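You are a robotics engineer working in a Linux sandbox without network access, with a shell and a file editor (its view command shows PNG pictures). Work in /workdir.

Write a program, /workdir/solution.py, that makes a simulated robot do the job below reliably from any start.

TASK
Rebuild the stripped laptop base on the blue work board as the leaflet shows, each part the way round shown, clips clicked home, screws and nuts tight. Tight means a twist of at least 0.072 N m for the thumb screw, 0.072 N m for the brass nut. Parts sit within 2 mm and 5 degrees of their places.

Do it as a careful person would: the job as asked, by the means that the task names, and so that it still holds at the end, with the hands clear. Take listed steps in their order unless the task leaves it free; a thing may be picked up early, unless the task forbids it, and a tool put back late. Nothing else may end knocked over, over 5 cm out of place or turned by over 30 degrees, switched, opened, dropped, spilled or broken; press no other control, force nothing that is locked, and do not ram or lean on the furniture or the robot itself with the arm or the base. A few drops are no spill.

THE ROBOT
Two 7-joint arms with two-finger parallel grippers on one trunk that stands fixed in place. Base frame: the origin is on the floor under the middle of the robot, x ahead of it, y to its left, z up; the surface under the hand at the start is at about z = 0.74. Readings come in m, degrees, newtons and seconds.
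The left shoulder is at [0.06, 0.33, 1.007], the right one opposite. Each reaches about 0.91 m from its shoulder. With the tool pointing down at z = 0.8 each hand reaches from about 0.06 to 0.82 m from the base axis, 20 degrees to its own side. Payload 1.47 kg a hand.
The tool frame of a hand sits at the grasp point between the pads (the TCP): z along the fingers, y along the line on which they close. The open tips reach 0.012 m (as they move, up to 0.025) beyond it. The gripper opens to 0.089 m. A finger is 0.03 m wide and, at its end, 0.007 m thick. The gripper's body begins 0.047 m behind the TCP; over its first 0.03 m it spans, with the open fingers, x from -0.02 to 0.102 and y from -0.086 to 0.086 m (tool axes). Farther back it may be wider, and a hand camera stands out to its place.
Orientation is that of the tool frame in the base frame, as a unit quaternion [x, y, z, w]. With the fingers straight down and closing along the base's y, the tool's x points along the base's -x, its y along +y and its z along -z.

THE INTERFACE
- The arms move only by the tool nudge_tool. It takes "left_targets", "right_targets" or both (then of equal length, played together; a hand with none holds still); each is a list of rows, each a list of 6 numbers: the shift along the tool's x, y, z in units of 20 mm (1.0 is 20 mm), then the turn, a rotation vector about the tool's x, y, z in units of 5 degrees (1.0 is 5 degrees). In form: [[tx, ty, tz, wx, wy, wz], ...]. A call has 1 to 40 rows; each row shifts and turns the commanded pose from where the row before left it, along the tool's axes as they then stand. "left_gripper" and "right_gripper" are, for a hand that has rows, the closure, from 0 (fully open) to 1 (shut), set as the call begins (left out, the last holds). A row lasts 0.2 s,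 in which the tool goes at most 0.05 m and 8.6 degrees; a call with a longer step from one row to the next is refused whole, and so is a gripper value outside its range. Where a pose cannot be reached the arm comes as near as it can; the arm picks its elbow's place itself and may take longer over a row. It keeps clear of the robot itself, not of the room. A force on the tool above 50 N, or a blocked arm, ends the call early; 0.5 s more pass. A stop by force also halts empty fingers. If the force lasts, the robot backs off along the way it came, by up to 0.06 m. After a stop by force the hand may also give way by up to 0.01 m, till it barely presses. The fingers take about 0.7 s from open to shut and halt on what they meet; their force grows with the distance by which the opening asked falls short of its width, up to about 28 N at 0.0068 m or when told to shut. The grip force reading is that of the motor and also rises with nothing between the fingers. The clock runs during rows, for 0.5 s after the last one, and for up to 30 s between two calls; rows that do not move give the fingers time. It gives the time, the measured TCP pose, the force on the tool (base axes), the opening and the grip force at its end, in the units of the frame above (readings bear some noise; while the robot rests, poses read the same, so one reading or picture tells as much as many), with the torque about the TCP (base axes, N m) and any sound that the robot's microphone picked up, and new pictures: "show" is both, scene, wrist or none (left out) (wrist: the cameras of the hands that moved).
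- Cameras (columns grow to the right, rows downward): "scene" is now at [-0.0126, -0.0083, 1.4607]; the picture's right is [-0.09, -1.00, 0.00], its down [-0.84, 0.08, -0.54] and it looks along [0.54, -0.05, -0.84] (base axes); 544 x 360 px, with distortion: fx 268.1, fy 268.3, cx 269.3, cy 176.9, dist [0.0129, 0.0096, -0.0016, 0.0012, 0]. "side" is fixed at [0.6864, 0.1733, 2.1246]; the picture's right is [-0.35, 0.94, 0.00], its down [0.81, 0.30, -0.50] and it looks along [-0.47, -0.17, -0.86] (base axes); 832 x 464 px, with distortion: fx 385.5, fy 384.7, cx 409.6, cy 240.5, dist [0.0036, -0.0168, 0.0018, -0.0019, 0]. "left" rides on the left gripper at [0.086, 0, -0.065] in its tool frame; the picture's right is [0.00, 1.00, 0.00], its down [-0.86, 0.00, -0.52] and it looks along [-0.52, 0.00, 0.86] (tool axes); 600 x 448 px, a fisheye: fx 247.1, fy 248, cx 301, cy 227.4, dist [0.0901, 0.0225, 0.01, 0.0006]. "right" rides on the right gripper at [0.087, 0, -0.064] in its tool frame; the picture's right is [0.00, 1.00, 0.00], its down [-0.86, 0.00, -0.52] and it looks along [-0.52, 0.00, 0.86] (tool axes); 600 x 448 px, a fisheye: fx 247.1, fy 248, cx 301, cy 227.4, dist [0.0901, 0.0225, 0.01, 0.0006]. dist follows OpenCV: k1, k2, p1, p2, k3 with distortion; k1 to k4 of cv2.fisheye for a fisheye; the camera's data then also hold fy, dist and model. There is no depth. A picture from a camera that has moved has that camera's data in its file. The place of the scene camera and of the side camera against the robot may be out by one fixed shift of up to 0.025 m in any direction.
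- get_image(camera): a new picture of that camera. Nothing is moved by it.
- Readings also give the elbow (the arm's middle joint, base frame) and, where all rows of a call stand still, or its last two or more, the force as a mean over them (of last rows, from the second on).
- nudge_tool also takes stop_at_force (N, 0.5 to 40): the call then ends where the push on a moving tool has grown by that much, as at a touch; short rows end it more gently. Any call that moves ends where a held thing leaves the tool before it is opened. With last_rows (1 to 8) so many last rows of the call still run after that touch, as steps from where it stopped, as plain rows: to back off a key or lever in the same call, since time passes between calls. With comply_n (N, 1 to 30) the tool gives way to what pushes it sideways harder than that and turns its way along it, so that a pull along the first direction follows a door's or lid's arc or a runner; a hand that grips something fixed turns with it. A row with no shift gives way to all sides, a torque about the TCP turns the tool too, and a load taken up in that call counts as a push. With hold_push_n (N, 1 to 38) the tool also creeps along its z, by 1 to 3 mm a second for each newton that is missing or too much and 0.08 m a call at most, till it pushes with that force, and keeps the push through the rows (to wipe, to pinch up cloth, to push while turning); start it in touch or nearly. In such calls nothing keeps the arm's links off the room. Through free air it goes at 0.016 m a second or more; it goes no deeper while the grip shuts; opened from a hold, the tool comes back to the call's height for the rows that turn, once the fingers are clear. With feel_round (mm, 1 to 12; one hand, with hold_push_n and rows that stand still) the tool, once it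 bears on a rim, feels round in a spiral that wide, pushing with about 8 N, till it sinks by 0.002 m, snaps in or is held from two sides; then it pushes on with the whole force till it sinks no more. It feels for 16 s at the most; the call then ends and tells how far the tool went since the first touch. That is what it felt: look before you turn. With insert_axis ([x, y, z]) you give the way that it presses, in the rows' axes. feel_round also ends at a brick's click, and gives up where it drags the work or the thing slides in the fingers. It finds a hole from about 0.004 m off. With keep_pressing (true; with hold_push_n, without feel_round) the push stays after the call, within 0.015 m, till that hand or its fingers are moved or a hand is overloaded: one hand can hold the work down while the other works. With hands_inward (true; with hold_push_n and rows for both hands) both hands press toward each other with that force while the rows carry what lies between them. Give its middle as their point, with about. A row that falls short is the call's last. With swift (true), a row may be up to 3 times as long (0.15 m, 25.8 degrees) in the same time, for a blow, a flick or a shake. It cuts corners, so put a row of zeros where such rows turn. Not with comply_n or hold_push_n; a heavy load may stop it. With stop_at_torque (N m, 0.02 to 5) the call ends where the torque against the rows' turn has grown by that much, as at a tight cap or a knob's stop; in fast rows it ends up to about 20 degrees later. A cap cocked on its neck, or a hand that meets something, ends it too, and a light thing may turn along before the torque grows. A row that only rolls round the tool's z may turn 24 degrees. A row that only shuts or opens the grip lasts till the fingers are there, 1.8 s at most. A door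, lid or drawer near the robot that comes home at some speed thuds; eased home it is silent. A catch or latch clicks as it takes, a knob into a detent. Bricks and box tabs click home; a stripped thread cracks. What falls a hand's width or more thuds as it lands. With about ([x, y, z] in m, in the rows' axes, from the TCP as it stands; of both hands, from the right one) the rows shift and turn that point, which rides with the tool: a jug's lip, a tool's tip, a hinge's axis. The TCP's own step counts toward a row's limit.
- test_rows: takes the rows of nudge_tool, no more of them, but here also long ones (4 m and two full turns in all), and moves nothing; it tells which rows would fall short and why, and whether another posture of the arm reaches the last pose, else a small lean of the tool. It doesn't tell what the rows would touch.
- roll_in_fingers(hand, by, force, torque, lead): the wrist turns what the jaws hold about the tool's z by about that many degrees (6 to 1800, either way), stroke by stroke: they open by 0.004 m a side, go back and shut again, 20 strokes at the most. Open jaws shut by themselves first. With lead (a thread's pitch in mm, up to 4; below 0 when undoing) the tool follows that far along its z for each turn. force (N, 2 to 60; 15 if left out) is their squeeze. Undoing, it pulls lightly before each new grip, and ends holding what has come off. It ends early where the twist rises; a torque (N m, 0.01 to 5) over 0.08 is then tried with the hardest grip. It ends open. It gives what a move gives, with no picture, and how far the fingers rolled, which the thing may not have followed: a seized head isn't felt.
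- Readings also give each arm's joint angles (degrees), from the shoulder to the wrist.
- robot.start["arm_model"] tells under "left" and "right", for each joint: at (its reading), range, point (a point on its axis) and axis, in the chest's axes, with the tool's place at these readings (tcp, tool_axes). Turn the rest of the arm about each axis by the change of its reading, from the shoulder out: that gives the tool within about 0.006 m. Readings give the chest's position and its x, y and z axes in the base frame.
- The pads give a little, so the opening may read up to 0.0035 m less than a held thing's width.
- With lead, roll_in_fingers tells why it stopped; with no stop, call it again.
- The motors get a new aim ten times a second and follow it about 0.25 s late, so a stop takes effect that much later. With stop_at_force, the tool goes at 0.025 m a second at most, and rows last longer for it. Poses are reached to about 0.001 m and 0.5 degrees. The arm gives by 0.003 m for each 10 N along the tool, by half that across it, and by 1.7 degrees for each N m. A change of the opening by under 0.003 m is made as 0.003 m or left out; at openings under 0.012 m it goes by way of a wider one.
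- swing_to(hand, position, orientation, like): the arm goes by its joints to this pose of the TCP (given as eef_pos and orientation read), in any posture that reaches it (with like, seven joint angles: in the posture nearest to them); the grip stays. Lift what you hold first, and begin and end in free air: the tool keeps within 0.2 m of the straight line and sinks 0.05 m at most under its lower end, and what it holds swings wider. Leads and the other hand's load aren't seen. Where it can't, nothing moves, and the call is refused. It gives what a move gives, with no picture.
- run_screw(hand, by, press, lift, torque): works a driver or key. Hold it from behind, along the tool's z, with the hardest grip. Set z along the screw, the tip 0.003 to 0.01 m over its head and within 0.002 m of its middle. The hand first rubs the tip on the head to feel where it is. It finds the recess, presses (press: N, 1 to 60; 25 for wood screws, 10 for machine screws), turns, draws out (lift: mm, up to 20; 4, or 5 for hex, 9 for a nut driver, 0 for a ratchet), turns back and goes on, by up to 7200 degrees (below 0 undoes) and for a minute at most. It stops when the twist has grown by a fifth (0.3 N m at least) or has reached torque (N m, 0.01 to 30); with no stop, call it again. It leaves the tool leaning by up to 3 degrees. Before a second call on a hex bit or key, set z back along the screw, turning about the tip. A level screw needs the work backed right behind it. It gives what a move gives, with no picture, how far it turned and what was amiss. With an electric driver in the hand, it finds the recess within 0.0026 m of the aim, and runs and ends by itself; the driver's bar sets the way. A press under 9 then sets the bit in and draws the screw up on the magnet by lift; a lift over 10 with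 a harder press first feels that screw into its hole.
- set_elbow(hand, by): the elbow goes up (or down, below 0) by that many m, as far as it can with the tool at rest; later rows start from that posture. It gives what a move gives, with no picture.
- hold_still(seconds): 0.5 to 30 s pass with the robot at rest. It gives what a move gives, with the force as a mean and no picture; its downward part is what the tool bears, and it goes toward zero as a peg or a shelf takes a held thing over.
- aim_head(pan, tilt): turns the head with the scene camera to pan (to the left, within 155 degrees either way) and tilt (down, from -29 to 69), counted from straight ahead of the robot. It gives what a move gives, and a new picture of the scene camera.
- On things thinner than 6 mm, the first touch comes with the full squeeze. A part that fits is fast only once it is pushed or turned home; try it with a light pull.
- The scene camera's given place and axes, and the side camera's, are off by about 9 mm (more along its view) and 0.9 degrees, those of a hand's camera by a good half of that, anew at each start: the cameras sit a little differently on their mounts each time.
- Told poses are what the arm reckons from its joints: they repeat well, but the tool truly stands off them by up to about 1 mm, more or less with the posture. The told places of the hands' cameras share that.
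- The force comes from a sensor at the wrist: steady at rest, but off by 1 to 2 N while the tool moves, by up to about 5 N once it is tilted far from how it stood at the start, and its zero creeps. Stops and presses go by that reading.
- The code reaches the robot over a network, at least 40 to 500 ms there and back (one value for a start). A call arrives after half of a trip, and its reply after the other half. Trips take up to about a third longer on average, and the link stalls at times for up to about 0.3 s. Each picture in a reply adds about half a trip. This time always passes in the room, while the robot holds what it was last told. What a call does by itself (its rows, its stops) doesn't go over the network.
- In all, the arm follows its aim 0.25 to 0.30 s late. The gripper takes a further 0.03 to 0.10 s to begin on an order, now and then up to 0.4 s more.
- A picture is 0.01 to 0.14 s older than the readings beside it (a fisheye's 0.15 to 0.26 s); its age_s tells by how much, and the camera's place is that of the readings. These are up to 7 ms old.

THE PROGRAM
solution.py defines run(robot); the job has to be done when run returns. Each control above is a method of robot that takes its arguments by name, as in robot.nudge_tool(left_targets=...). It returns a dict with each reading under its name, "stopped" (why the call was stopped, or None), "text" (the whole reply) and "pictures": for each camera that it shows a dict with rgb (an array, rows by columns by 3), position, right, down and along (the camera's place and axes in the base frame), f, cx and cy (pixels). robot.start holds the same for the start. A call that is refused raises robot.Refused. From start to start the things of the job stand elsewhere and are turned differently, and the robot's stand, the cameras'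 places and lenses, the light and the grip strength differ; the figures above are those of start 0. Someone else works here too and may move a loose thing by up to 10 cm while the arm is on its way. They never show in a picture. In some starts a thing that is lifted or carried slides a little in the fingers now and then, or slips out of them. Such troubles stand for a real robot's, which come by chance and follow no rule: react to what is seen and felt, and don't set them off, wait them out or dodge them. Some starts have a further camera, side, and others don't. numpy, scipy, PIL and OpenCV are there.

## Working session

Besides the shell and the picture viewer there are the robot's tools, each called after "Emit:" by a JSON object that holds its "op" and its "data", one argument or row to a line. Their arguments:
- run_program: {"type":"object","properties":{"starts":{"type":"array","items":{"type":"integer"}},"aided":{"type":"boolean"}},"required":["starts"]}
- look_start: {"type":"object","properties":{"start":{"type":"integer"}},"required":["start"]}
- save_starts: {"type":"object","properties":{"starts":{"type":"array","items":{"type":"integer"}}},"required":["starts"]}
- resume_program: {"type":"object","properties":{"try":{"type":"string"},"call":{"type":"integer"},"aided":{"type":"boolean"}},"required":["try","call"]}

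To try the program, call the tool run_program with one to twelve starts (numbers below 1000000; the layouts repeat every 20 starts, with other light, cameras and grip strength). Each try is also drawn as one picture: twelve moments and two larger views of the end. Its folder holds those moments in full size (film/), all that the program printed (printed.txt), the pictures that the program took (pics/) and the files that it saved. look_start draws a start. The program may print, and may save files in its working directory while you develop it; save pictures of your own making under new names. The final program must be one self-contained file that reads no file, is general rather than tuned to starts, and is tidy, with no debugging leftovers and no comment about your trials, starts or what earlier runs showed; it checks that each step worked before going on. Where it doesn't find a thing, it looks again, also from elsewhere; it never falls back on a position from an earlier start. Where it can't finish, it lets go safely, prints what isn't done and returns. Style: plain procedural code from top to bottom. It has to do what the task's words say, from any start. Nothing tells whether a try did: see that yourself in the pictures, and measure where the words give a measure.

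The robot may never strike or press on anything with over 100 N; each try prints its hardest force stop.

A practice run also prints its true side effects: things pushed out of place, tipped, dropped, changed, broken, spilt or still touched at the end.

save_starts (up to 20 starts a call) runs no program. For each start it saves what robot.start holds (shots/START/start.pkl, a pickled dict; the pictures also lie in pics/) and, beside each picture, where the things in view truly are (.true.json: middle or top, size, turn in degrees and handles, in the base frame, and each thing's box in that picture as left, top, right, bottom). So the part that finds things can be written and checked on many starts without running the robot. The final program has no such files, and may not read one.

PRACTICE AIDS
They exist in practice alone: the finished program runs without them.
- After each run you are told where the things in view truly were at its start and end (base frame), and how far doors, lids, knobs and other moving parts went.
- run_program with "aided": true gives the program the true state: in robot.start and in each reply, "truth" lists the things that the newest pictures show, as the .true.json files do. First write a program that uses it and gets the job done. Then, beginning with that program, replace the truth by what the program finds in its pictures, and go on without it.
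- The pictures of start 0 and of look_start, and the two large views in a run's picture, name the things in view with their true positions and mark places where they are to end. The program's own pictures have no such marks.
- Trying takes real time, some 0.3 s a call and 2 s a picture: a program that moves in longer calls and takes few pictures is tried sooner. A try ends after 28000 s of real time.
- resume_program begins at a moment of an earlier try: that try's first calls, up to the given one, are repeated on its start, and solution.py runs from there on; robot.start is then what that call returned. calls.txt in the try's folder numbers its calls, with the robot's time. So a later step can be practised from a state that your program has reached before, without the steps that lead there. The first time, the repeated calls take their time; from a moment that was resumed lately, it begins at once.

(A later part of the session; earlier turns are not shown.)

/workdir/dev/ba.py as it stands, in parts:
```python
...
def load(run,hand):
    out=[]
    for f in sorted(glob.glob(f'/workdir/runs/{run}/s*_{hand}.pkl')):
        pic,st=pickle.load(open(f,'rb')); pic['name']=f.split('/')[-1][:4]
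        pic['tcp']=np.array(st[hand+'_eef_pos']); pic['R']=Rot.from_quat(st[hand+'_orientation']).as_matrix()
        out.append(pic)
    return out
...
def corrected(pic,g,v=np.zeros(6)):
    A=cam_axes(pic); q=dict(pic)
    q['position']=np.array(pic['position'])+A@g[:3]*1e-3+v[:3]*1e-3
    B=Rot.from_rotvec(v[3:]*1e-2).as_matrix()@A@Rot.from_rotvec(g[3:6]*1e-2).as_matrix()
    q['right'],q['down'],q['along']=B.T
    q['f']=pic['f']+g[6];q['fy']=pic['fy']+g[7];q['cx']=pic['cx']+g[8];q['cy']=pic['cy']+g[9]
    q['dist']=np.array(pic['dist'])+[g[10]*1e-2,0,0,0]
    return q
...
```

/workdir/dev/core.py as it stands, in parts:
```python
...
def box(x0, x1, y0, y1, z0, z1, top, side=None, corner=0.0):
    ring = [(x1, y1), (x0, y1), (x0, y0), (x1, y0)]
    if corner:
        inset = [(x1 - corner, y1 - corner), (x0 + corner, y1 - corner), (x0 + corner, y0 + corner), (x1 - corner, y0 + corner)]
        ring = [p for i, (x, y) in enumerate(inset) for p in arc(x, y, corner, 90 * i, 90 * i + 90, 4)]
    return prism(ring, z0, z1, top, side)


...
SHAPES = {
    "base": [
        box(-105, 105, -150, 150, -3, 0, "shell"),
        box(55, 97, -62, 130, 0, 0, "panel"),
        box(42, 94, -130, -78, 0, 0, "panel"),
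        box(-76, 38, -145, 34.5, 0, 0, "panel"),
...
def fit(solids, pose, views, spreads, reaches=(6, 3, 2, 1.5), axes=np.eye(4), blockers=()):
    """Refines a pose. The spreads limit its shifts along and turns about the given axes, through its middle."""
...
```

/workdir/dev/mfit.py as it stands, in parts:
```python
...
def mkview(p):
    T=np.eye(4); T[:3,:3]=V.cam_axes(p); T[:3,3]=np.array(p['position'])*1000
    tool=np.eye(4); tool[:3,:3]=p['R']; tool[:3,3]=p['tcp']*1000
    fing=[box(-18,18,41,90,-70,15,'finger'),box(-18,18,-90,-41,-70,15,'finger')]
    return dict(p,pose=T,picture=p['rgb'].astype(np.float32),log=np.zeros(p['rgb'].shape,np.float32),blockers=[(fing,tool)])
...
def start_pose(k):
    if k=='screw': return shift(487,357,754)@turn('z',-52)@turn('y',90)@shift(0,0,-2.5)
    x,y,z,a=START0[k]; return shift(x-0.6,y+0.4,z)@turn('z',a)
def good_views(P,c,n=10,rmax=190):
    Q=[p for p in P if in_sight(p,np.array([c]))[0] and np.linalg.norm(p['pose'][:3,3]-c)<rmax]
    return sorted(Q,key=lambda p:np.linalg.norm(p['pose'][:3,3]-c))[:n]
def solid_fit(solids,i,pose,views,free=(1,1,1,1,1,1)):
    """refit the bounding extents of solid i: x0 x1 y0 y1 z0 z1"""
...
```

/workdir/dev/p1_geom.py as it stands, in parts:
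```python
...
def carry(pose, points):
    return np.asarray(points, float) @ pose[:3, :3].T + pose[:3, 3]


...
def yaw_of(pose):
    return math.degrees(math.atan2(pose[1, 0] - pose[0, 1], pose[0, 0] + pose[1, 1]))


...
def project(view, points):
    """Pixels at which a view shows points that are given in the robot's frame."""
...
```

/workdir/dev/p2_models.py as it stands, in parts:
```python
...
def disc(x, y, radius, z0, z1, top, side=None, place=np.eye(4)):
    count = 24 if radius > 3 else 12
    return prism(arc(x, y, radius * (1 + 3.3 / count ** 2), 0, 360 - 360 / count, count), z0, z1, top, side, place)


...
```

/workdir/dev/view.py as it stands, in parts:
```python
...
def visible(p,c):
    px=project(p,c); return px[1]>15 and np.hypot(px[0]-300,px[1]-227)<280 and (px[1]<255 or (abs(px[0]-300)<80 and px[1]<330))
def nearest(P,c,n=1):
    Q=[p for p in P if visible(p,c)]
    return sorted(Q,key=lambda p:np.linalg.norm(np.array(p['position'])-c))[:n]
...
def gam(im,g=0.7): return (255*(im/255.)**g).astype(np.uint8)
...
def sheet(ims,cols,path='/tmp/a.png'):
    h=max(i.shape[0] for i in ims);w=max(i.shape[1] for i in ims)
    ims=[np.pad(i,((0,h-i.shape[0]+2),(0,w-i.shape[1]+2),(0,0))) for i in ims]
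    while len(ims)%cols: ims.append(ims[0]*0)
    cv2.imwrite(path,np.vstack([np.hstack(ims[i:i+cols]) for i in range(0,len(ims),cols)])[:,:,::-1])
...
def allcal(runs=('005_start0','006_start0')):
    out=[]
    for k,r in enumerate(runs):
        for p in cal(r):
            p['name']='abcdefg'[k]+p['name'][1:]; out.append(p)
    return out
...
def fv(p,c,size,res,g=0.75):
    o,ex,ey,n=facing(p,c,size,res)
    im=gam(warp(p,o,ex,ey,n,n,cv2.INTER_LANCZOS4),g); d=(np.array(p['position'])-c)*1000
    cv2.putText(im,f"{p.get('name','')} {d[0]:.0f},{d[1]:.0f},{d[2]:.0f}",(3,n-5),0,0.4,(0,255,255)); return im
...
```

View /tmp/a.png

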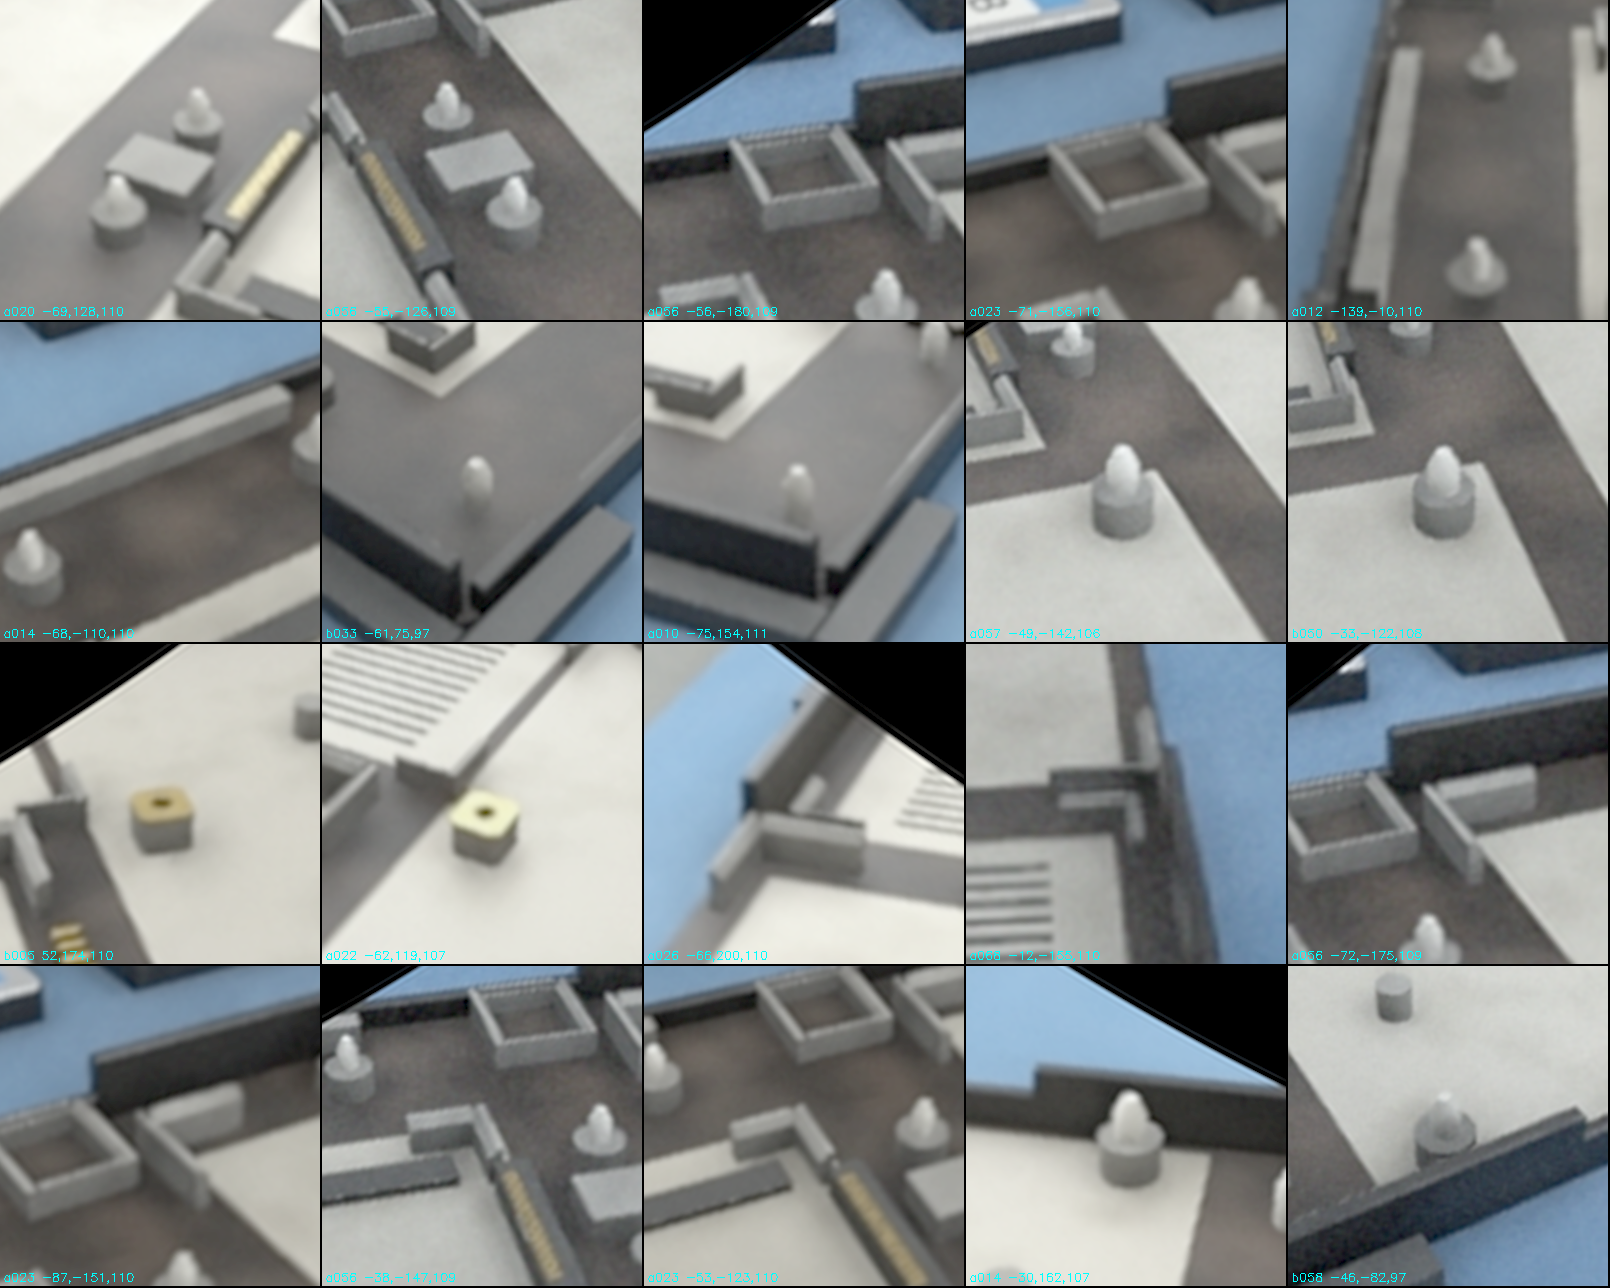

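```bash
cd /workdir/dev; cat > /tmp/m.py <<'E'
import sys; sys.path.insert(0,'/workdir/dev')
from mfit import *
np.set_printoptions(precision=1,suppress=True,linewidth=170)
P=[mkview(p) for p in V.allcal()]
T,a=fit(SHAPES['base'],start_pose('base'),good_views(P,np.array([490,-80,752.]),30,260),[3,3,2,.02,.02,3]); print(T[:3,3],yaw_of(T))
def go(name,s,T=T,free=(1,1,1,1,0,1)):
    c=carry(T,s['middle']); Q=good_views(P,c,24,230)
    r=solid_fit([s],0,T,Q,free); v=r[0]+r[1]
    print(name,v,'centre',np.array([v[:2].mean(),v[2:4].mean()]),r[2],'%.2f'%r[3])
g='grey';k='black'
go('switch block',box(28,42,81,89,0,4,g,k))
for x,y in((35,98),(35,72),(0,128),(-52,128)): go('standoff',disc(x,y,4,0,4,g,k))
for x,y in((28,22),(-64,-138)): go('mb standoff',disc(x,y,4.5,0,7,g,k))
for x,y in((28,-138),(5,-20),(-46,-20),(-54,-100),(-8,-92)): go('mb post',disc(x,y,3.5,0,7,g,k))
for x,y in((28,-66),(-64,22)):
    go('brass',box(x-4.5,x+4.5,y-4.5,y+4.5,0,7,g,k,corner=1.5)); go('  hole',disc(x,y,1.5,7,7,k))
go('jack frame',box(26.5,45.5,128.5,149.5,0,4,g,k))
go('rail',box(-56,4,141,145.5,0,4,g,k))
go('drive rail',box(-57,13,98,104,0,1,g,k)); go('drive rail',box(-57,13,56,62,0,1,g,k))
go('drive conn',box(17,22,66,94,0,5,g,k))
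go('drive guide',box(-64,-52,107.5,109.5,0,5,g,k)); go('drive guide',box(-64,-62,97,109.5,0,5,g,k))
go('drive guide',box(-64,-52,50.5,52.5,0,5,g,k));go('drive guide',box(6,18,50.5,52.5,0,5,g,k));go('drive guide',box(16,18,97,109,0,5,g,k))
go('batt guide',box(50,52,118,137,0,7,g,k));go('batt guide',box(100,102,118,137,0,7,g,k));go('batt guide',box(50,69,135,137,0,7,g,k));go('batt guide',box(50,69,-69,-67,0,7,g,k));go('batt guide',box(50,52,-69,-50,0,7,g,k))
go('fan guide',box(37.5,39.5,-134,-122,0,5,g,k));go('fan guide',box(37.5,49,-134.5,-132.5,0,5,g,k));go('fan guide',box(96.5,98.5,-134,-122,0,5,g,k));go('fan guide',box(86,98,-75.5,-73.5,0,5,g,k))
for x,y in((-90,130),(-90,70),(-90,-70),(-90,-130)): go('speaker peg',disc(x,y,2,0,7,g,k))
go('wall left',box(48,104,148,150,0,10,g,k));go('wall left near',box(-104,-64,148,150,0,10,g,k))
go('wall right',box(-104,-48,-150,-148,0,10,g,k));go('wall right2',box(2,104,-150,-148,0,10,g,k));go('wall far',box(103,105,-150,-66,0,10,g,k))
go('post',box(95,105,140,150,0,14,g,k))
go('holder',box(-113,-106,121,158,-3,4,g,k));go('holder',box(106,113,-158,-121,-3,4,g,k))
M,a=fit(SHAPES['mainboard'],start_pose('mainboard'),good_views(P,np.array([558,-370,762.]),14,230),[3,3,.02,.02,.02,3]); print(M[:3,3],yaw_of(M))
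for i,s in enumerate(SHAPES['mainboard'][:5]): go('mb%d'%i,s,M)
for x,y in((10,-6),(10,-62)): go('stud',disc(x,y,3,1.6,6,g,k),M); go('stud top',disc(x,y,1.3,6,12,g,k),M)
ims=[]
for c in [(10,-6,5),(10,-34,5),(-32,-59,4),(-34,-26,4),(24,70,4),(-28,6,4),(46,80,2),(-4,38,4)]:
    c=carry(M,c)/1000; PP=V.allcal() if not ims else PP
    Q=V.nearest(PP,c,20)
    el=lambda p: (np.array(p['position'])-c)[2]/np.linalg.norm(np.array(p['position'])-c)
    Q=sorted(Q,key=lambda p: el(p)*np.linalg.norm(np.array(p['position'])-c)**2)[:2]+V.nearest(PP,c,1)
    for p in Q: ims.append(V.fv(p,c,0.055,0.055/270,0.6))
V.sheet(ims,6)
E
python3 /tmp/m.py
```

```text
[489.  -79.7 751. ] -0.019943587515212642
switch block [28.  42.3 80.2 90.4 -0.   4.7] centre [35.1 85.3] 2003 0.46
standoff [ 31.3  39.2  94.  102.4  -0.    4.6] centre [35.2 98.2] 1162 0.41
standoff [31.2 39.1 68.3 76.2  0.   4.6] centre [35.1 72.3] 1132 0.39
standoff [ -2.7   5.3 124.5 132.2  -0.    4.5] centre [  1.3 128.4] 1209 0.39
standoff [-54.7 -46.8 124.4 132.3  -0.    4.7] centre [-50.8 128.3] 1139 0.57
mb standoff [23.  32.9 17.3 27.1  0.   6.8] centre [28.  22.2] 1335 0.35
mb standoff [ -68.9  -58.9 -142.8 -133.     0.     7.1] centre [ -63.9 -137.9] 1250 0.30
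mb post [  24.6   31.4 -141.4 -134.5    0.     7.1] centre [  28.  -137.9] 1137 0.29
mb post [  2.5   9.4 -23.1 -16.4   0.    6.7] centre [  6.  -19.7] 1169 0.30
mb post [-49.4 -42.6 -23.1 -16.3   0.    6.9] centre [-46.  -19.7] 1060 0.28
mb post [ -57.4  -50.5 -103.2  -96.4    0.     7. ] centre [-54.  -99.8] 1075 0.24
mb post [-11.4  -4.6 -95.2 -88.4   0.    6.9] centre [ -8.  -91.8] 1094 0.28
brass [ 23.6  32.4 -70.2 -61.4   0.    6.9] centre [ 28.  -65.8] 1736 0.25
  hole [ 26.4  29.5 -67.4 -64.2   7.    7. ] centre [ 28.  -65.8] 320 0.21
brass [-68.4 -59.5  17.8  26.6   0.    6.9] centre [-64.   22.2] 1545 0.45
  hole [-65.4 -62.5  20.8  23.8   7.    6.8] centre [-64.   22.3] 280 0.38
jack frame [ 27.1  45.8 128.3 149.1  -0.    4.3] centre [ 36.4 138.7] 3284 0.41
rail [-54.9   5.4 141.3 145.6   0.    4.3] centre [-24.7 143.4] 5353 0.34
drive rail [-56.8  13.1  97.8 103.8   0.    2.1] centre [-21.9 100.8] 3700 0.35
drive rail [-57.   13.1  56.3  62.2  -0.    1.4] centre [-21.9  59.3] 2537 0.32
drive conn [17.6 20.4 65.2 95.3 -0.   5.7] centre [19.  80.2] 2653 0.37
drive guide [-63.4 -51.3 107.6 109.7  -0.    5.1] centre [-57.3 108.7] 1344 0.58
drive guide [-63.4 -61.3  97.7 109.8   0.    5.4] centre [-62.4 103.7] 1397 0.51
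drive guide [-63.4 -51.2  50.7  52.4   0.    6.1] centre [-57.3  51.6] 1387 0.42
drive guide [ 7.5 18.  50.6 52.6  0.   6.2] centre [12.8 51.6] 1493 0.39
drive guide [ 17.5  17.7  97.4 109.1  -0.    4.4] centre [ 17.6 103.2] 1386 0.47
batt guide [ 49.7  51.9 118.5 136.4  -0.    6.6] centre [ 50.8 127.4] 2246 0.48
batt guide [100.2 103.1 118.3 136.5   0.    6.7] centre [101.6 127.4] 1195 0.55
batt guide [ 50.2  68.1 134.1 136.8   0.    6. ] centre [ 59.1 135.5] 1928 0.51
batt guide [ 49.4  67.7 -68.5 -67.3   0.    7.3] centre [ 58.5 -67.9] 2005 0.40
batt guide [ 49.3  51.6 -68.5 -50.3   0.    6.8] centre [ 50.5 -59.4] 2007 0.37
fan guide [  38.    39.7 -134.1 -122.2    0.     5.2] centre [  38.9 -128.1] 1271 0.35
fan guide [  38.1   49.8 -134.1 -132.6    0.     5.5] centre [  43.9 -133.4] 1205 0.46
fan guide [  96.1   98.4 -134.4 -122.2    0.     5.1] centre [  97.3 -128.3] 802 0.50
fan guide [ 86.3  98.6 -75.7 -73.7   0.    4.9] centre [ 92.5 -74.7] 938 0.38
speaker peg [-92.  -87.6 127.1 131.8   0.    7. ] centre [-89.8 129.5] 775 0.57
speaker peg [-92.1 -87.7  68.3  72.6   0.    7.5] centre [-89.9  70.4] 786 0.61
speaker peg [-92.1 -87.7 -72.6 -68.1   0.    6.9] centre [-89.9 -70.3] 789 0.29
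speaker peg [ -92.1  -87.7 -131.6 -127.2    0.     7.1] centre [ -89.9 -129.4] 776 0.38
wall left [ 48.7 104.1 147.1 150.   -0.   11.1] centre [ 76.4 148.6] 4315 0.41
wall left near [-104.5  -64.   147.2  150.5   -0.    11.3] centre [-84.2 148.9] 4259 0.45
wall right [-104.4  -47.1 -150.  -147.4   -0.    11.6] centre [ -75.7 -148.7] 5137 0.54
wall right2 [   0.3  103.9 -149.9 -147.3   -0.    11.8] centre [  52.1 -148.6] 7134 0.41
wall far [ 102.2  105.1 -148.9  -67.3   -0.    11.4] centre [ 103.7 -108.1] 4448 0.40
post [ 94.9 105.  140.3 149.1   0.   14.3] centre [ 99.9 144.7] 1570 0.71
holder [-113.3 -106.1  120.4  158.5   -3.     3.8] centre [-109.7  139.4] 4158 0.50
holder [ 106.8  113.6 -158.3 -120.4   -3.     3.1] centre [ 110.2 -139.3] 2196 0.42
[ 557.5 -369.5  762. ] -0.043225563842548186
mb0 [-54.5  53.6 -88.1  88.1   0.    1.7] centre [-0.5 -0. ] 7295 0.27
mb1 [40.2 50.7 74.8 85.3  1.6  1.9] centre [45.4 80. ] 459 0.18
mb2 [-51.7 -41.3  74.8  85.3   1.6   1.8] centre [-46.5  80. ] 933 0.20
mb3 [ 40.3  50.7 -13.3  -2.8   1.6   1.9] centre [45.5 -8. ] 504 0.18
mb4 [-51.7 -41.3 -85.3 -74.9   1.6   1.9] centre [-46.5 -80.1] 497 0.25
stud [ 6.6 12.6 -9.1 -2.9  1.6  5.7] centre [ 9.6 -6. ] 608 0.45
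stud top [ 9.5 11.1 -7.4 -4.8  6.  12.3] centre [10.3 -6.1] 427 0.46
stud [  6.4  12.5 -65.1 -59.    1.6   8.5] centre [  9.5 -62. ] 353 0.39
stud top [  8.9  10.9 -63.6 -60.9   6.   12.9] centre [  9.9 -62.2] 252 0.51
```

View /tmp/a.png

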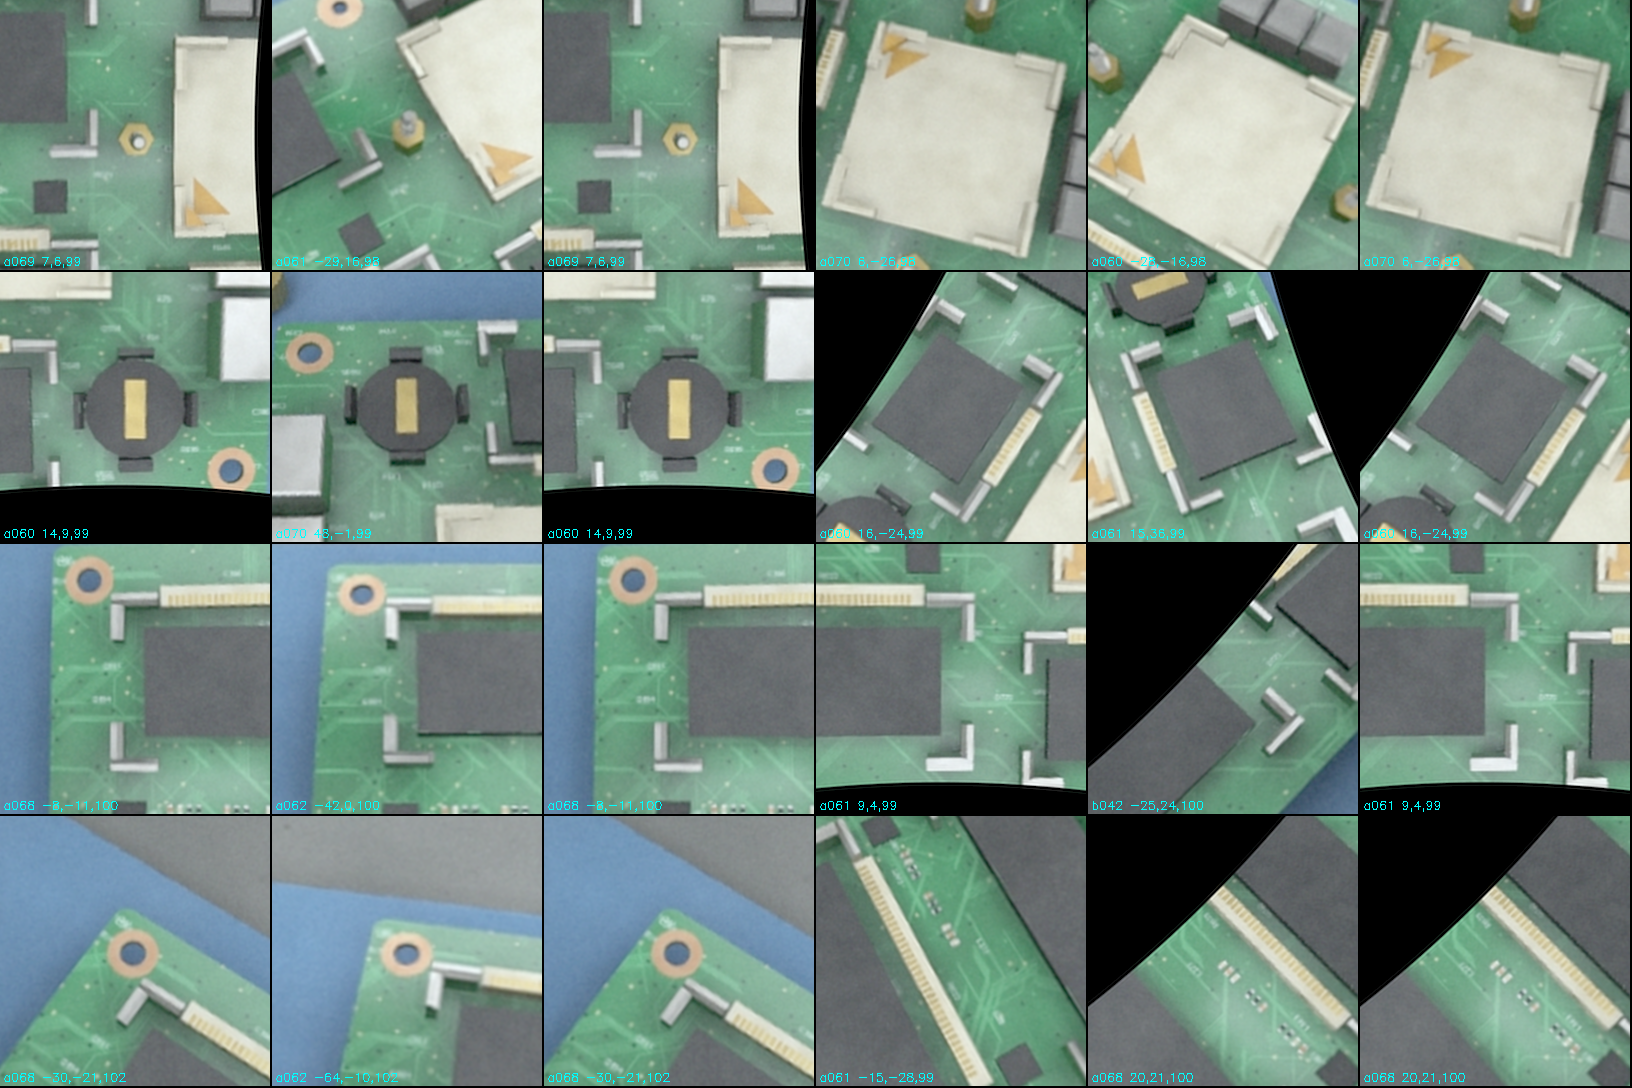

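```bash
cd /workdir/dev
cat > /tmp/m.py <<'E'
import sys,pickle; sys.path.insert(0,'/workdir/dev')
from view import *
ims=[]
for k in (0,1,2,3,5,6):
    p,r=pickle.load(open(f'/workdir/runs/007_start0/s{k:03d}_left.pkl','rb'))
    ims.append(gam(p['rgb'],0.55))
sheet(ims,3)
P=allcal(); ims=[]
for c in [(335,38,756),(335,-152,756),(335,-218,756),(342,120,756),(425,125,756),(418,265,756),(368,-305,762),(510,-370,760)]:
    c=np.array(c)/1000
    Q=[p for p in P if visible(p,c) and np.linalg.norm(np.array(p['position'])-c)<0.3]
    el=lambda p: (np.array(p['position'])-c)[2]/np.linalg.norm(np.array(p['position'])-c)
    Q=sorted(Q,key=lambda p: el(p)**2*np.linalg.norm(np.array(p['position'])-c))[:2]
    for p in Q: ims.append(fv(p,c,0.1,0.1/300,0.6))
sheet(ims,4,'/tmp/b.png')
E
python3 /tmp/m.py
```

```text
(no output)
```

View /tmp/a.png

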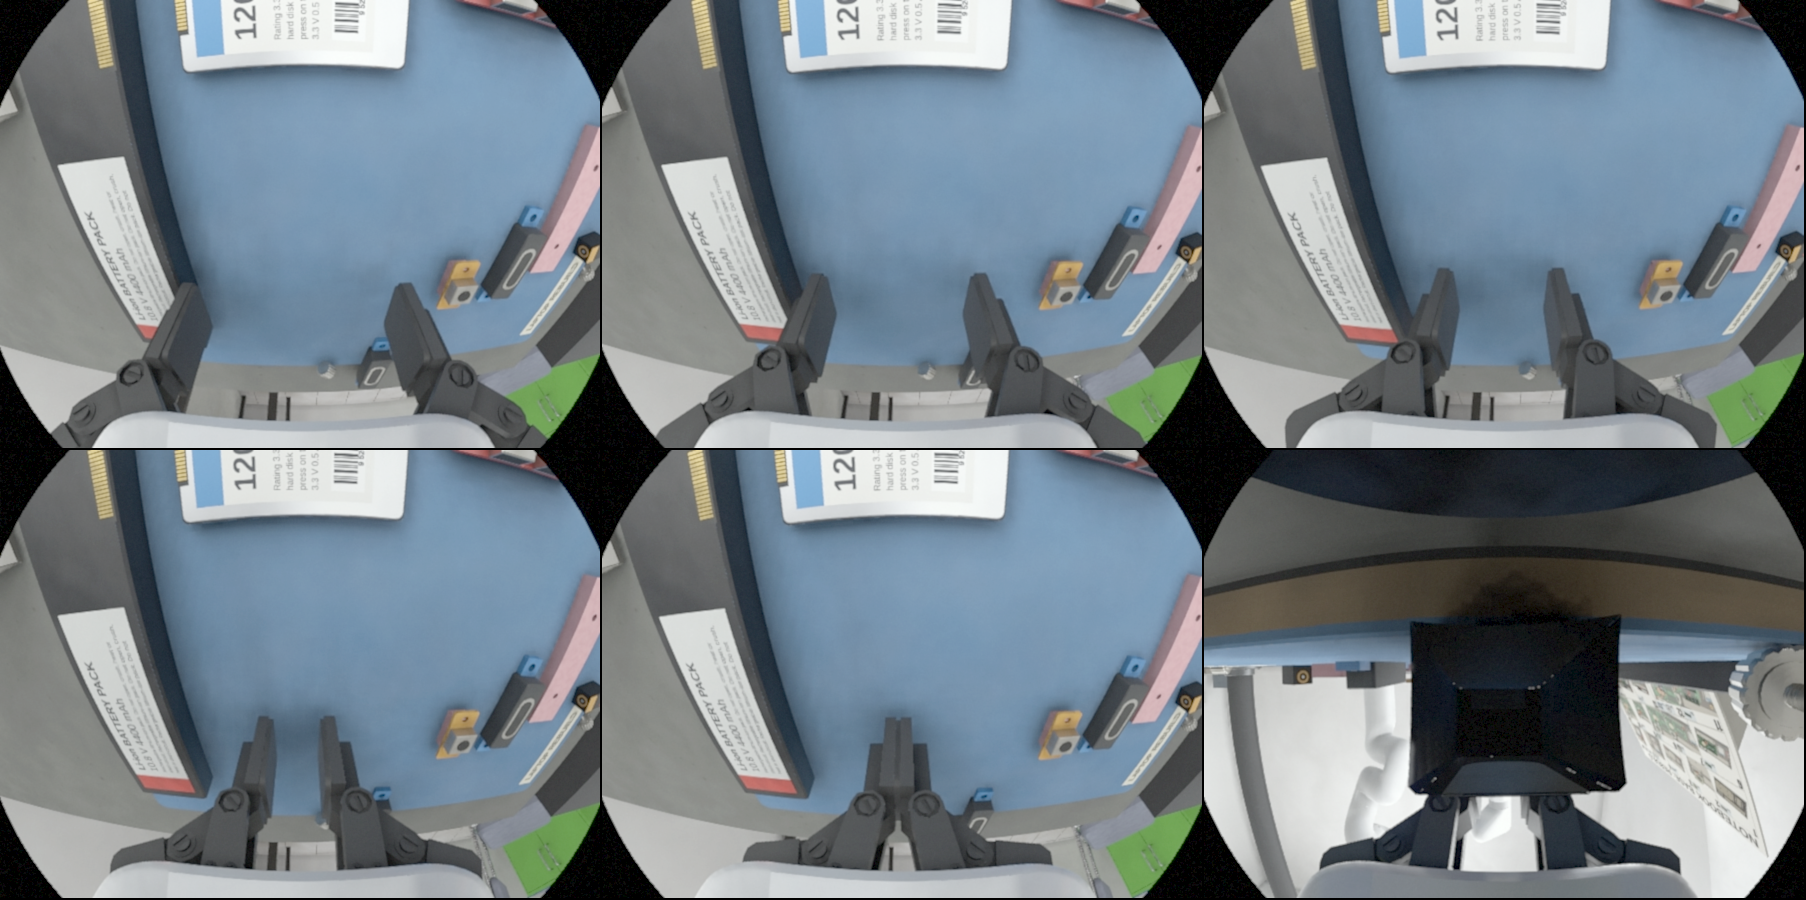

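View /tmp/b.png

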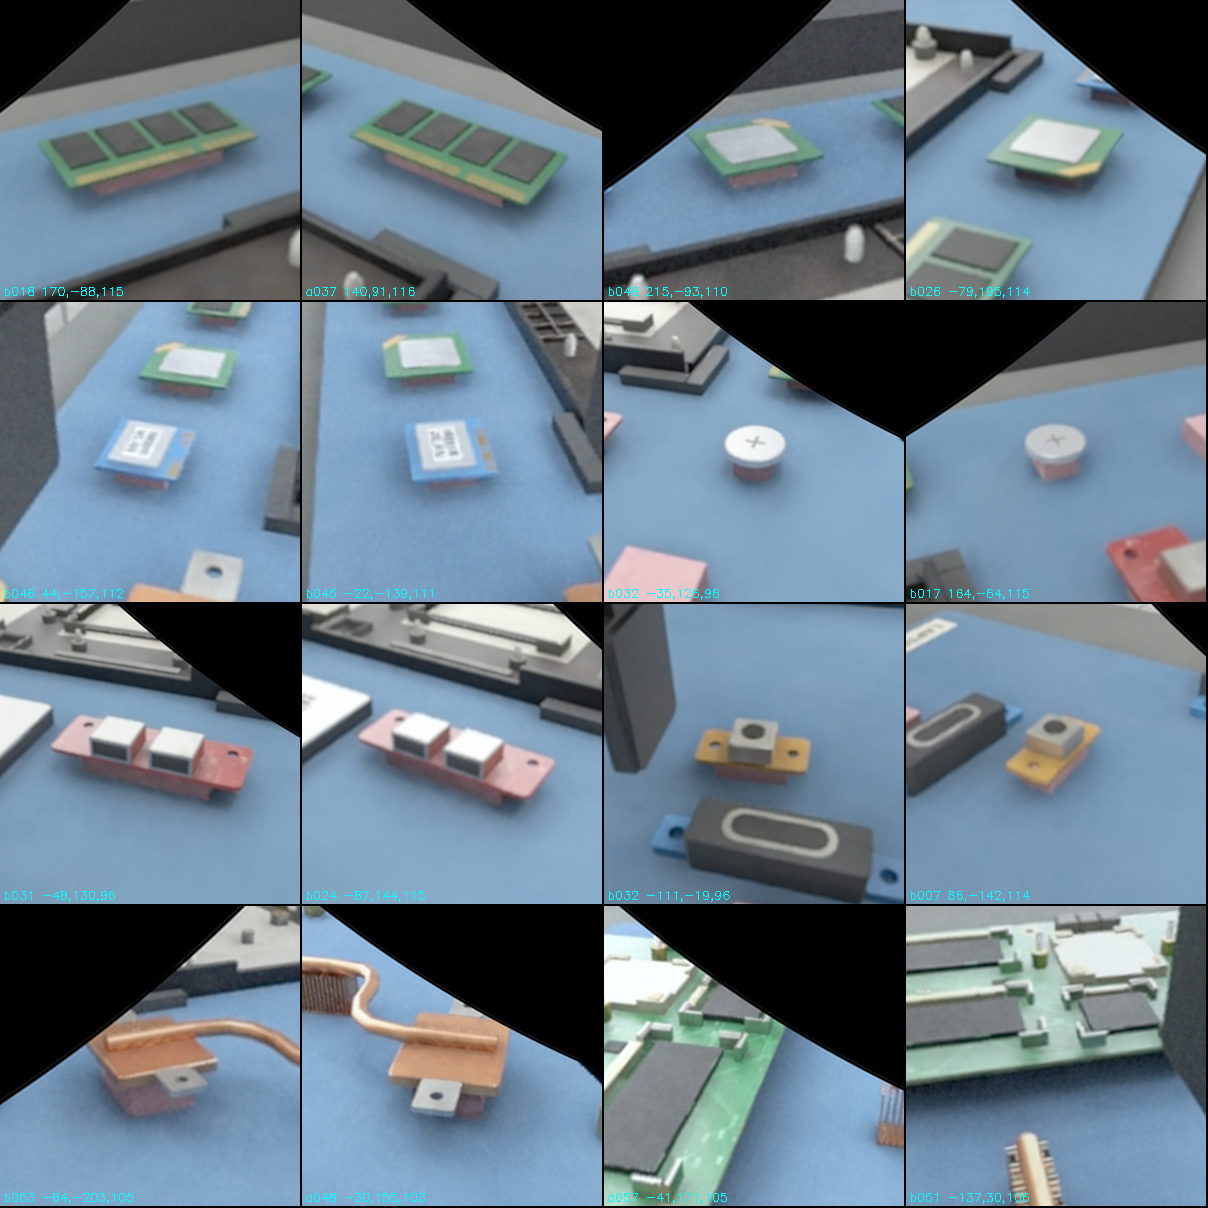

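```bash
cd /workdir/dev; sed -n 1,200p ba.py | head -90; python3 - <<'E'
import pickle
for h in ('left','right'):
    d=pickle.load(open(f'/workdir/dev/ba_{h}.pkl','rb')); print(type(d), d.keys() if isinstance(d,dict) else [getattr(x,'shape',x) for x in d])
p,r=pickle.load(open(f'/workdir/runs/007_start0/s000_left.pkl','rb')); print({k:v for k,v in p.items() if k!='rgb'}); print({k:v for k,v in r.items() if k!='text'})
E
```

```text
import sys,glob,pickle; sys.path.insert(0,'/workdir/dev')
from base import *
from scipy.optimize import least_squares
from scipy.sparse import lil_matrix
def load(run,hand):
    out=[]
    for f in sorted(glob.glob(f'/workdir/runs/{run}/s*_{hand}.pkl')):
        pic,st=pickle.load(open(f,'rb')); pic['name']=f.split('/')[-1][:4]
        pic['tcp']=np.array(st[hand+'_eef_pos']); pic['R']=Rot.from_quat(st[hand+'_orientation']).as_matrix()
        out.append(pic)
    return out
def feats(pic,z=0.753,res=0.0005):
    c=np.array(pic['position']); h=c[2]-z
    m=on_plane(pic,[300,170],z); S=min(0.5,3.0*h); res=max(res,h/330)
    n=int(S/res); im=plan_view(pic,m,(n*res+1e-9,n*res+1e-9),res)
    g=cv2.cvtColor(im,cv2.COLOR_RGB2GRAY)
    kp,de=cv2.SIFT_create(contrastThreshold=0.02).detectAndCompute(g,None)
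    uv=np.array([k.pt for k in kp])-0.25
    P=np.c_[m[0]+((n-1)/2-uv[:,1])*res,m[1]+((n-1)/2-uv[:,0])*res,np.full(len(uv),z)]
    px=project(pic,P); sz=np.array([k.size for k in kp])*res
    ok=(px[:,1]>8)&(np.hypot(px[:,0]-300,px[:,1]-227)<285)&((px[:,1]<255)|((np.abs(px[:,0]-300)<80)&(px[:,1]<330)))&(sz<0.012)
    return P[ok],px[ok],de[ok],np.array([k.angle for k in kp])[ok]
def tracks(pics):
    F=[feats(p) for p in pics]
    par={}
    def find(a):
        while par.setdefault(a,a)!=a: a=par[a]
        return a
    for i in range(len(pics)):
        for j in range(i):
            d=np.linalg.norm(F[i][0][:,None]-F[j][0][None],axis=2)
            D=np.sqrt(np.maximum(0,(F[i][2]**2).sum(1)[:,None]+(F[j][2]**2).sum(1)[None]-2*F[i][2]@F[j][2].T))
            D[d>0.025]=1e4
            D[np.abs((F[i][3][:,None]-F[j][3][None]+180)%360-180)>20]=1e4
            o=np.argsort(D,1)[:,:2]; b=D.argmin(0)
            for a in range(len(D)):
                if D[a,o[a,0]]<170 and D[a,o[a,0]]<0.6*D[a,o[a,1]] and b[o[a,0]]==a:
                    par[find((i,a))]=find((j,o[a,0]))
    T={}
    for k in list(par): T.setdefault(find(k),[]).append(k)
    T=[t for t in T.values() if len(t)>=3 and len({i for i,_ in t})==len(t)]
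    obs=[(i,n,*F[i][1][a]) for n,t in enumerate(T) for i,a in t]
    X=np.array([np.mean([F[i][0][a] for i,a in t],0) for t in T])
    return np.array(obs),X
def corrected(pic,g,v=np.zeros(6)):
    A=cam_axes(pic); q=dict(pic)
    q['position']=np.array(pic['position'])+A@g[:3]*1e-3+v[:3]*1e-3
    B=Rot.from_rotvec(v[3:]*1e-2).as_matrix()@A@Rot.from_rotvec(g[3:6]*1e-2).as_matrix()
    q['right'],q['down'],q['along']=B.T
    q['f']=pic['f']+g[6];q['fy']=pic['fy']+g[7];q['cx']=pic['cx']+g[8];q['cy']=pic['cy']+g[9]
    q['dist']=np.array(pic['dist'])+[g[10]*1e-2,0,0,0]
    return q
def solve(pics,obs,X,intr=True,sp=0.3,sr=0.05):
    N=len(pics); vi=obs[:,0].astype(int); pi=obs[:,1].astype(int); px=obs[:,2:]
    g=np.zeros(11); V=np.zeros((N,6)); X=X.copy()
    import scipy.sparse as sps, scipy.sparse.linalg as spl
    def res(g,V,X):
        r=np.zeros((len(obs),2))
        for i,p in enumerate(pics):
            m=vi==i; r[m]=project(corrected(p,g,V[i]),X[pi[m]])-px[m]
        return r
    for it in range(14):
        r=res(g,V,X); e=np.linalg.norm(r,axis=1); c=max(0.5,4*0.6**it)
        w=np.repeat(1/np.sqrt(1+(e/c)**2)/0.4,2); rows=np.arange(2*len(obs))
        I=[];Jc=[];D=[]
        for k in range(11):
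            d=np.zeros(11);d[k]=1e-3; I.append(rows);Jc.append(np.full(len(rows),k));D.append((res(g+d,V,X)-r).ravel()/1e-3*w)
        for k in range(6):
            d=np.zeros(6);d[k]=1e-3; I.append(rows);Jc.append(11+np.repeat(vi,2)*6+k);D.append((res(g,V+d,X)-r).ravel()/1e-3*w)
        for k in range(3):
            d=np.zeros(3);d[k]=1e-6; I.append(rows);Jc.append(11+N*6+np.repeat(pi,2)*3+k);D.append((res(g,V,X+d)-r).ravel()/1e-3*w)
        n=11+N*6+X.size
        J=sps.csr_matrix((np.concatenate(D),(np.concatenate(I),np.concatenate(Jc))),shape=(len(rows),n))
        pr=np.r_[[1/8]*3,[1/1.5]*3,[1/5 if intr else 1e3]*5,np.tile([1/sp]*3+[1/(sr*1.745)]*3,N),np.full(X.size,1e-3)]**2
        x0=np.r_[g,V.ravel(),np.zeros(X.size)]
        H=(J.T@J+sps.diags(pr)).tocsc()
        lu=spl.splu(H); dx=-lu.solve(J.T@(r.ravel()*w)+pr*x0)
        g=g+dx[:11];V=V+dx[11:11+N*6].reshape(N,6);X=X+dx[11+N*6:].reshape(-1,3)*1e-3
    sd=np.sqrt(np.diag(lu.solve(np.eye(n,11))[:11]))
    return g,V,X,e,sd
if __name__=='__main__':
    np.set_printoptions(precision=3,suppress=True,linewidth=150)
    allp=[]
    for hand in('left','right'):
        pics=load(sys.argv[1],hand)
        print(np.mean([p['R'].T@(p['position']-p['tcp']) for p in pics],0)*1000, np.mean([p['R'].T@cam_axes(p) for p in pics],0).round(4).tolist())
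        obs,X=tracks(pics); print(len(obs),len(X))
        for intr in(True,False):
            g,V,X2,e,sd=solve(pics,obs,X,intr)
            print(hand,g,'\n  sd',sd,'\n  med',np.median(e),'V sd',V.std(0))
<class 'tuple'> [(11,), (34, 6), (590, 3)]
<class 'tuple'> [(11,), (25, 6), (289, 3)]
{'position': array([0.5097, 0.1741, 0.847 ]), 'right': array([-1.    ,  0.0029,  0.0032]), 'down': array([0.0041, 0.8552, 0.5182]), 'along': array([-0.0012,  0.5182, -0.8552]), 'f': 247.1, 'cx': 301.0, 'cy': 227.4, 'fy': 248.0, 'dist': array([0.0901, 0.0225, 0.01  , 0.0006]), 'model': 'fisheye', 'age_s': 0.24}
{'stopped': None, 'time': 5.2, 'left_eef_pos': [0.5101, 0.26, 0.782], 'left_orientation': [-0.707, 0.708, 0.001, -0.001], 'left_force': [0.0, -0.2, 0.0], 'left_moment': [0.03, 0.0, 0.01], 'left_finger_gap': 0.0888, 'left_grasp_force': 0.1, 'left_joint angles': [14.9, 15.7, -6.0, 131.7, 2.9, 32.8, -83.4], 'left_elbow': [0.187, 0.3018, 1.275], 'right_eef_pos': [0.4277, -0.3881, 1.0414], 'right_orientation': [0.0, 1.0, 0.0, 0.0], 'right_force': [0.1, 0.1, 0.2], 'right_moment': [-0.01, 0.01, 0.0], 'right_finger_gap': 0.0888, 'right_grasp_force': 0.1, 'right_joint angles': [-61.6, -29.9, 42.0, 124.6, 19.8, 79.2, 152.5], 'right_elbow': [0.038, -0.215, 1.28], 'chest position': [-0.0001, -0.0001, 1.0071], 'chest axes': [[1.0, 0.0, 0.0], [0.0, 1.0, 0.0], [0.0, 0.0, 1.0]], 'head pan, tilt': [-5.3, 57.4], 'left_mean force': [-0.04, -0.18, -0.03], 'right_mean force': [0.1, 0.08, 0.09], "left joints allow a turn about the tool's z of": [100.0, -300.0]}
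```

```bash
cd /workdir/dev; cat > /tmp/m.py <<'E'
import sys,pickle; sys.path.insert(0,'/workdir/dev')
from mfit import *
import ba
np.set_printoptions(precision=2,suppress=True,linewidth=170)
g=pickle.load(open('ba_left.pkl','rb'))[0]; print(g)
Q=[]
for k in range(6):
    p,r=pickle.load(open(f'/workdir/runs/007_start0/s{k:03d}_left.pkl','rb'))
    p['tcp']=np.array(r['left_eef_pos']); p['R']=Rotation.from_quat(r['left_orientation']).as_matrix()
    v=mkview(ba.corrected(p,g)); v['gap']=r['left_finger_gap']*1000; v['tool']=v['blockers'][0][1]; v['blockers']=[]; Q.append(v)
def ext(gap): return 25.5-54.5+math.sqrt(54.5**2-(gap/2-8.5)**2)
def fingers(gap):
    h,t=gap/2,ext(gap); out=[]
    for s in (1,-1):
        out.append(box(-15,15,*sorted([s*h,s*(h+6.5)]),t-38,t,'black'))
        out.append(box(-9,9,*sorted([s*(h+6.5),s*(h+13)]),t-45,t-19,'black'))
    return out
ims=[]
for v in Q:
    im=cv2.resize(V.gam(v['rgb'],0.5),None,fx=4,fy=4,interpolation=cv2.INTER_CUBIC)
    for s in fingers(v['gap']):
        for e in s['edges']:
            pts=project(v,carry(v['tool'],np.linspace(e[0],e[1],12)))*4+1.5
            for p in pts: cv2.circle(im,(int(p[0]+.5),int(p[1]+.5)),1,(255,0,255),-1)
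    for s in(-1,1):
        c=project(v,carry(v['tool'],[0,s*(v['gap']/2+5),ext(v['gap'])-15]))*4
        ims.append(im[1040:1600,int(c[0])-170:int(c[0])+170])
V.sheet([ims[i] for i in (0,1,2,3,4,5,6,7,9,11)],5)
E
python3 /tmp/m.py
```

```text
[ 3.   -2.66 -3.95 -0.12 -0.45  0.4   0.   -0.   -0.   -0.   -0.  ]
```

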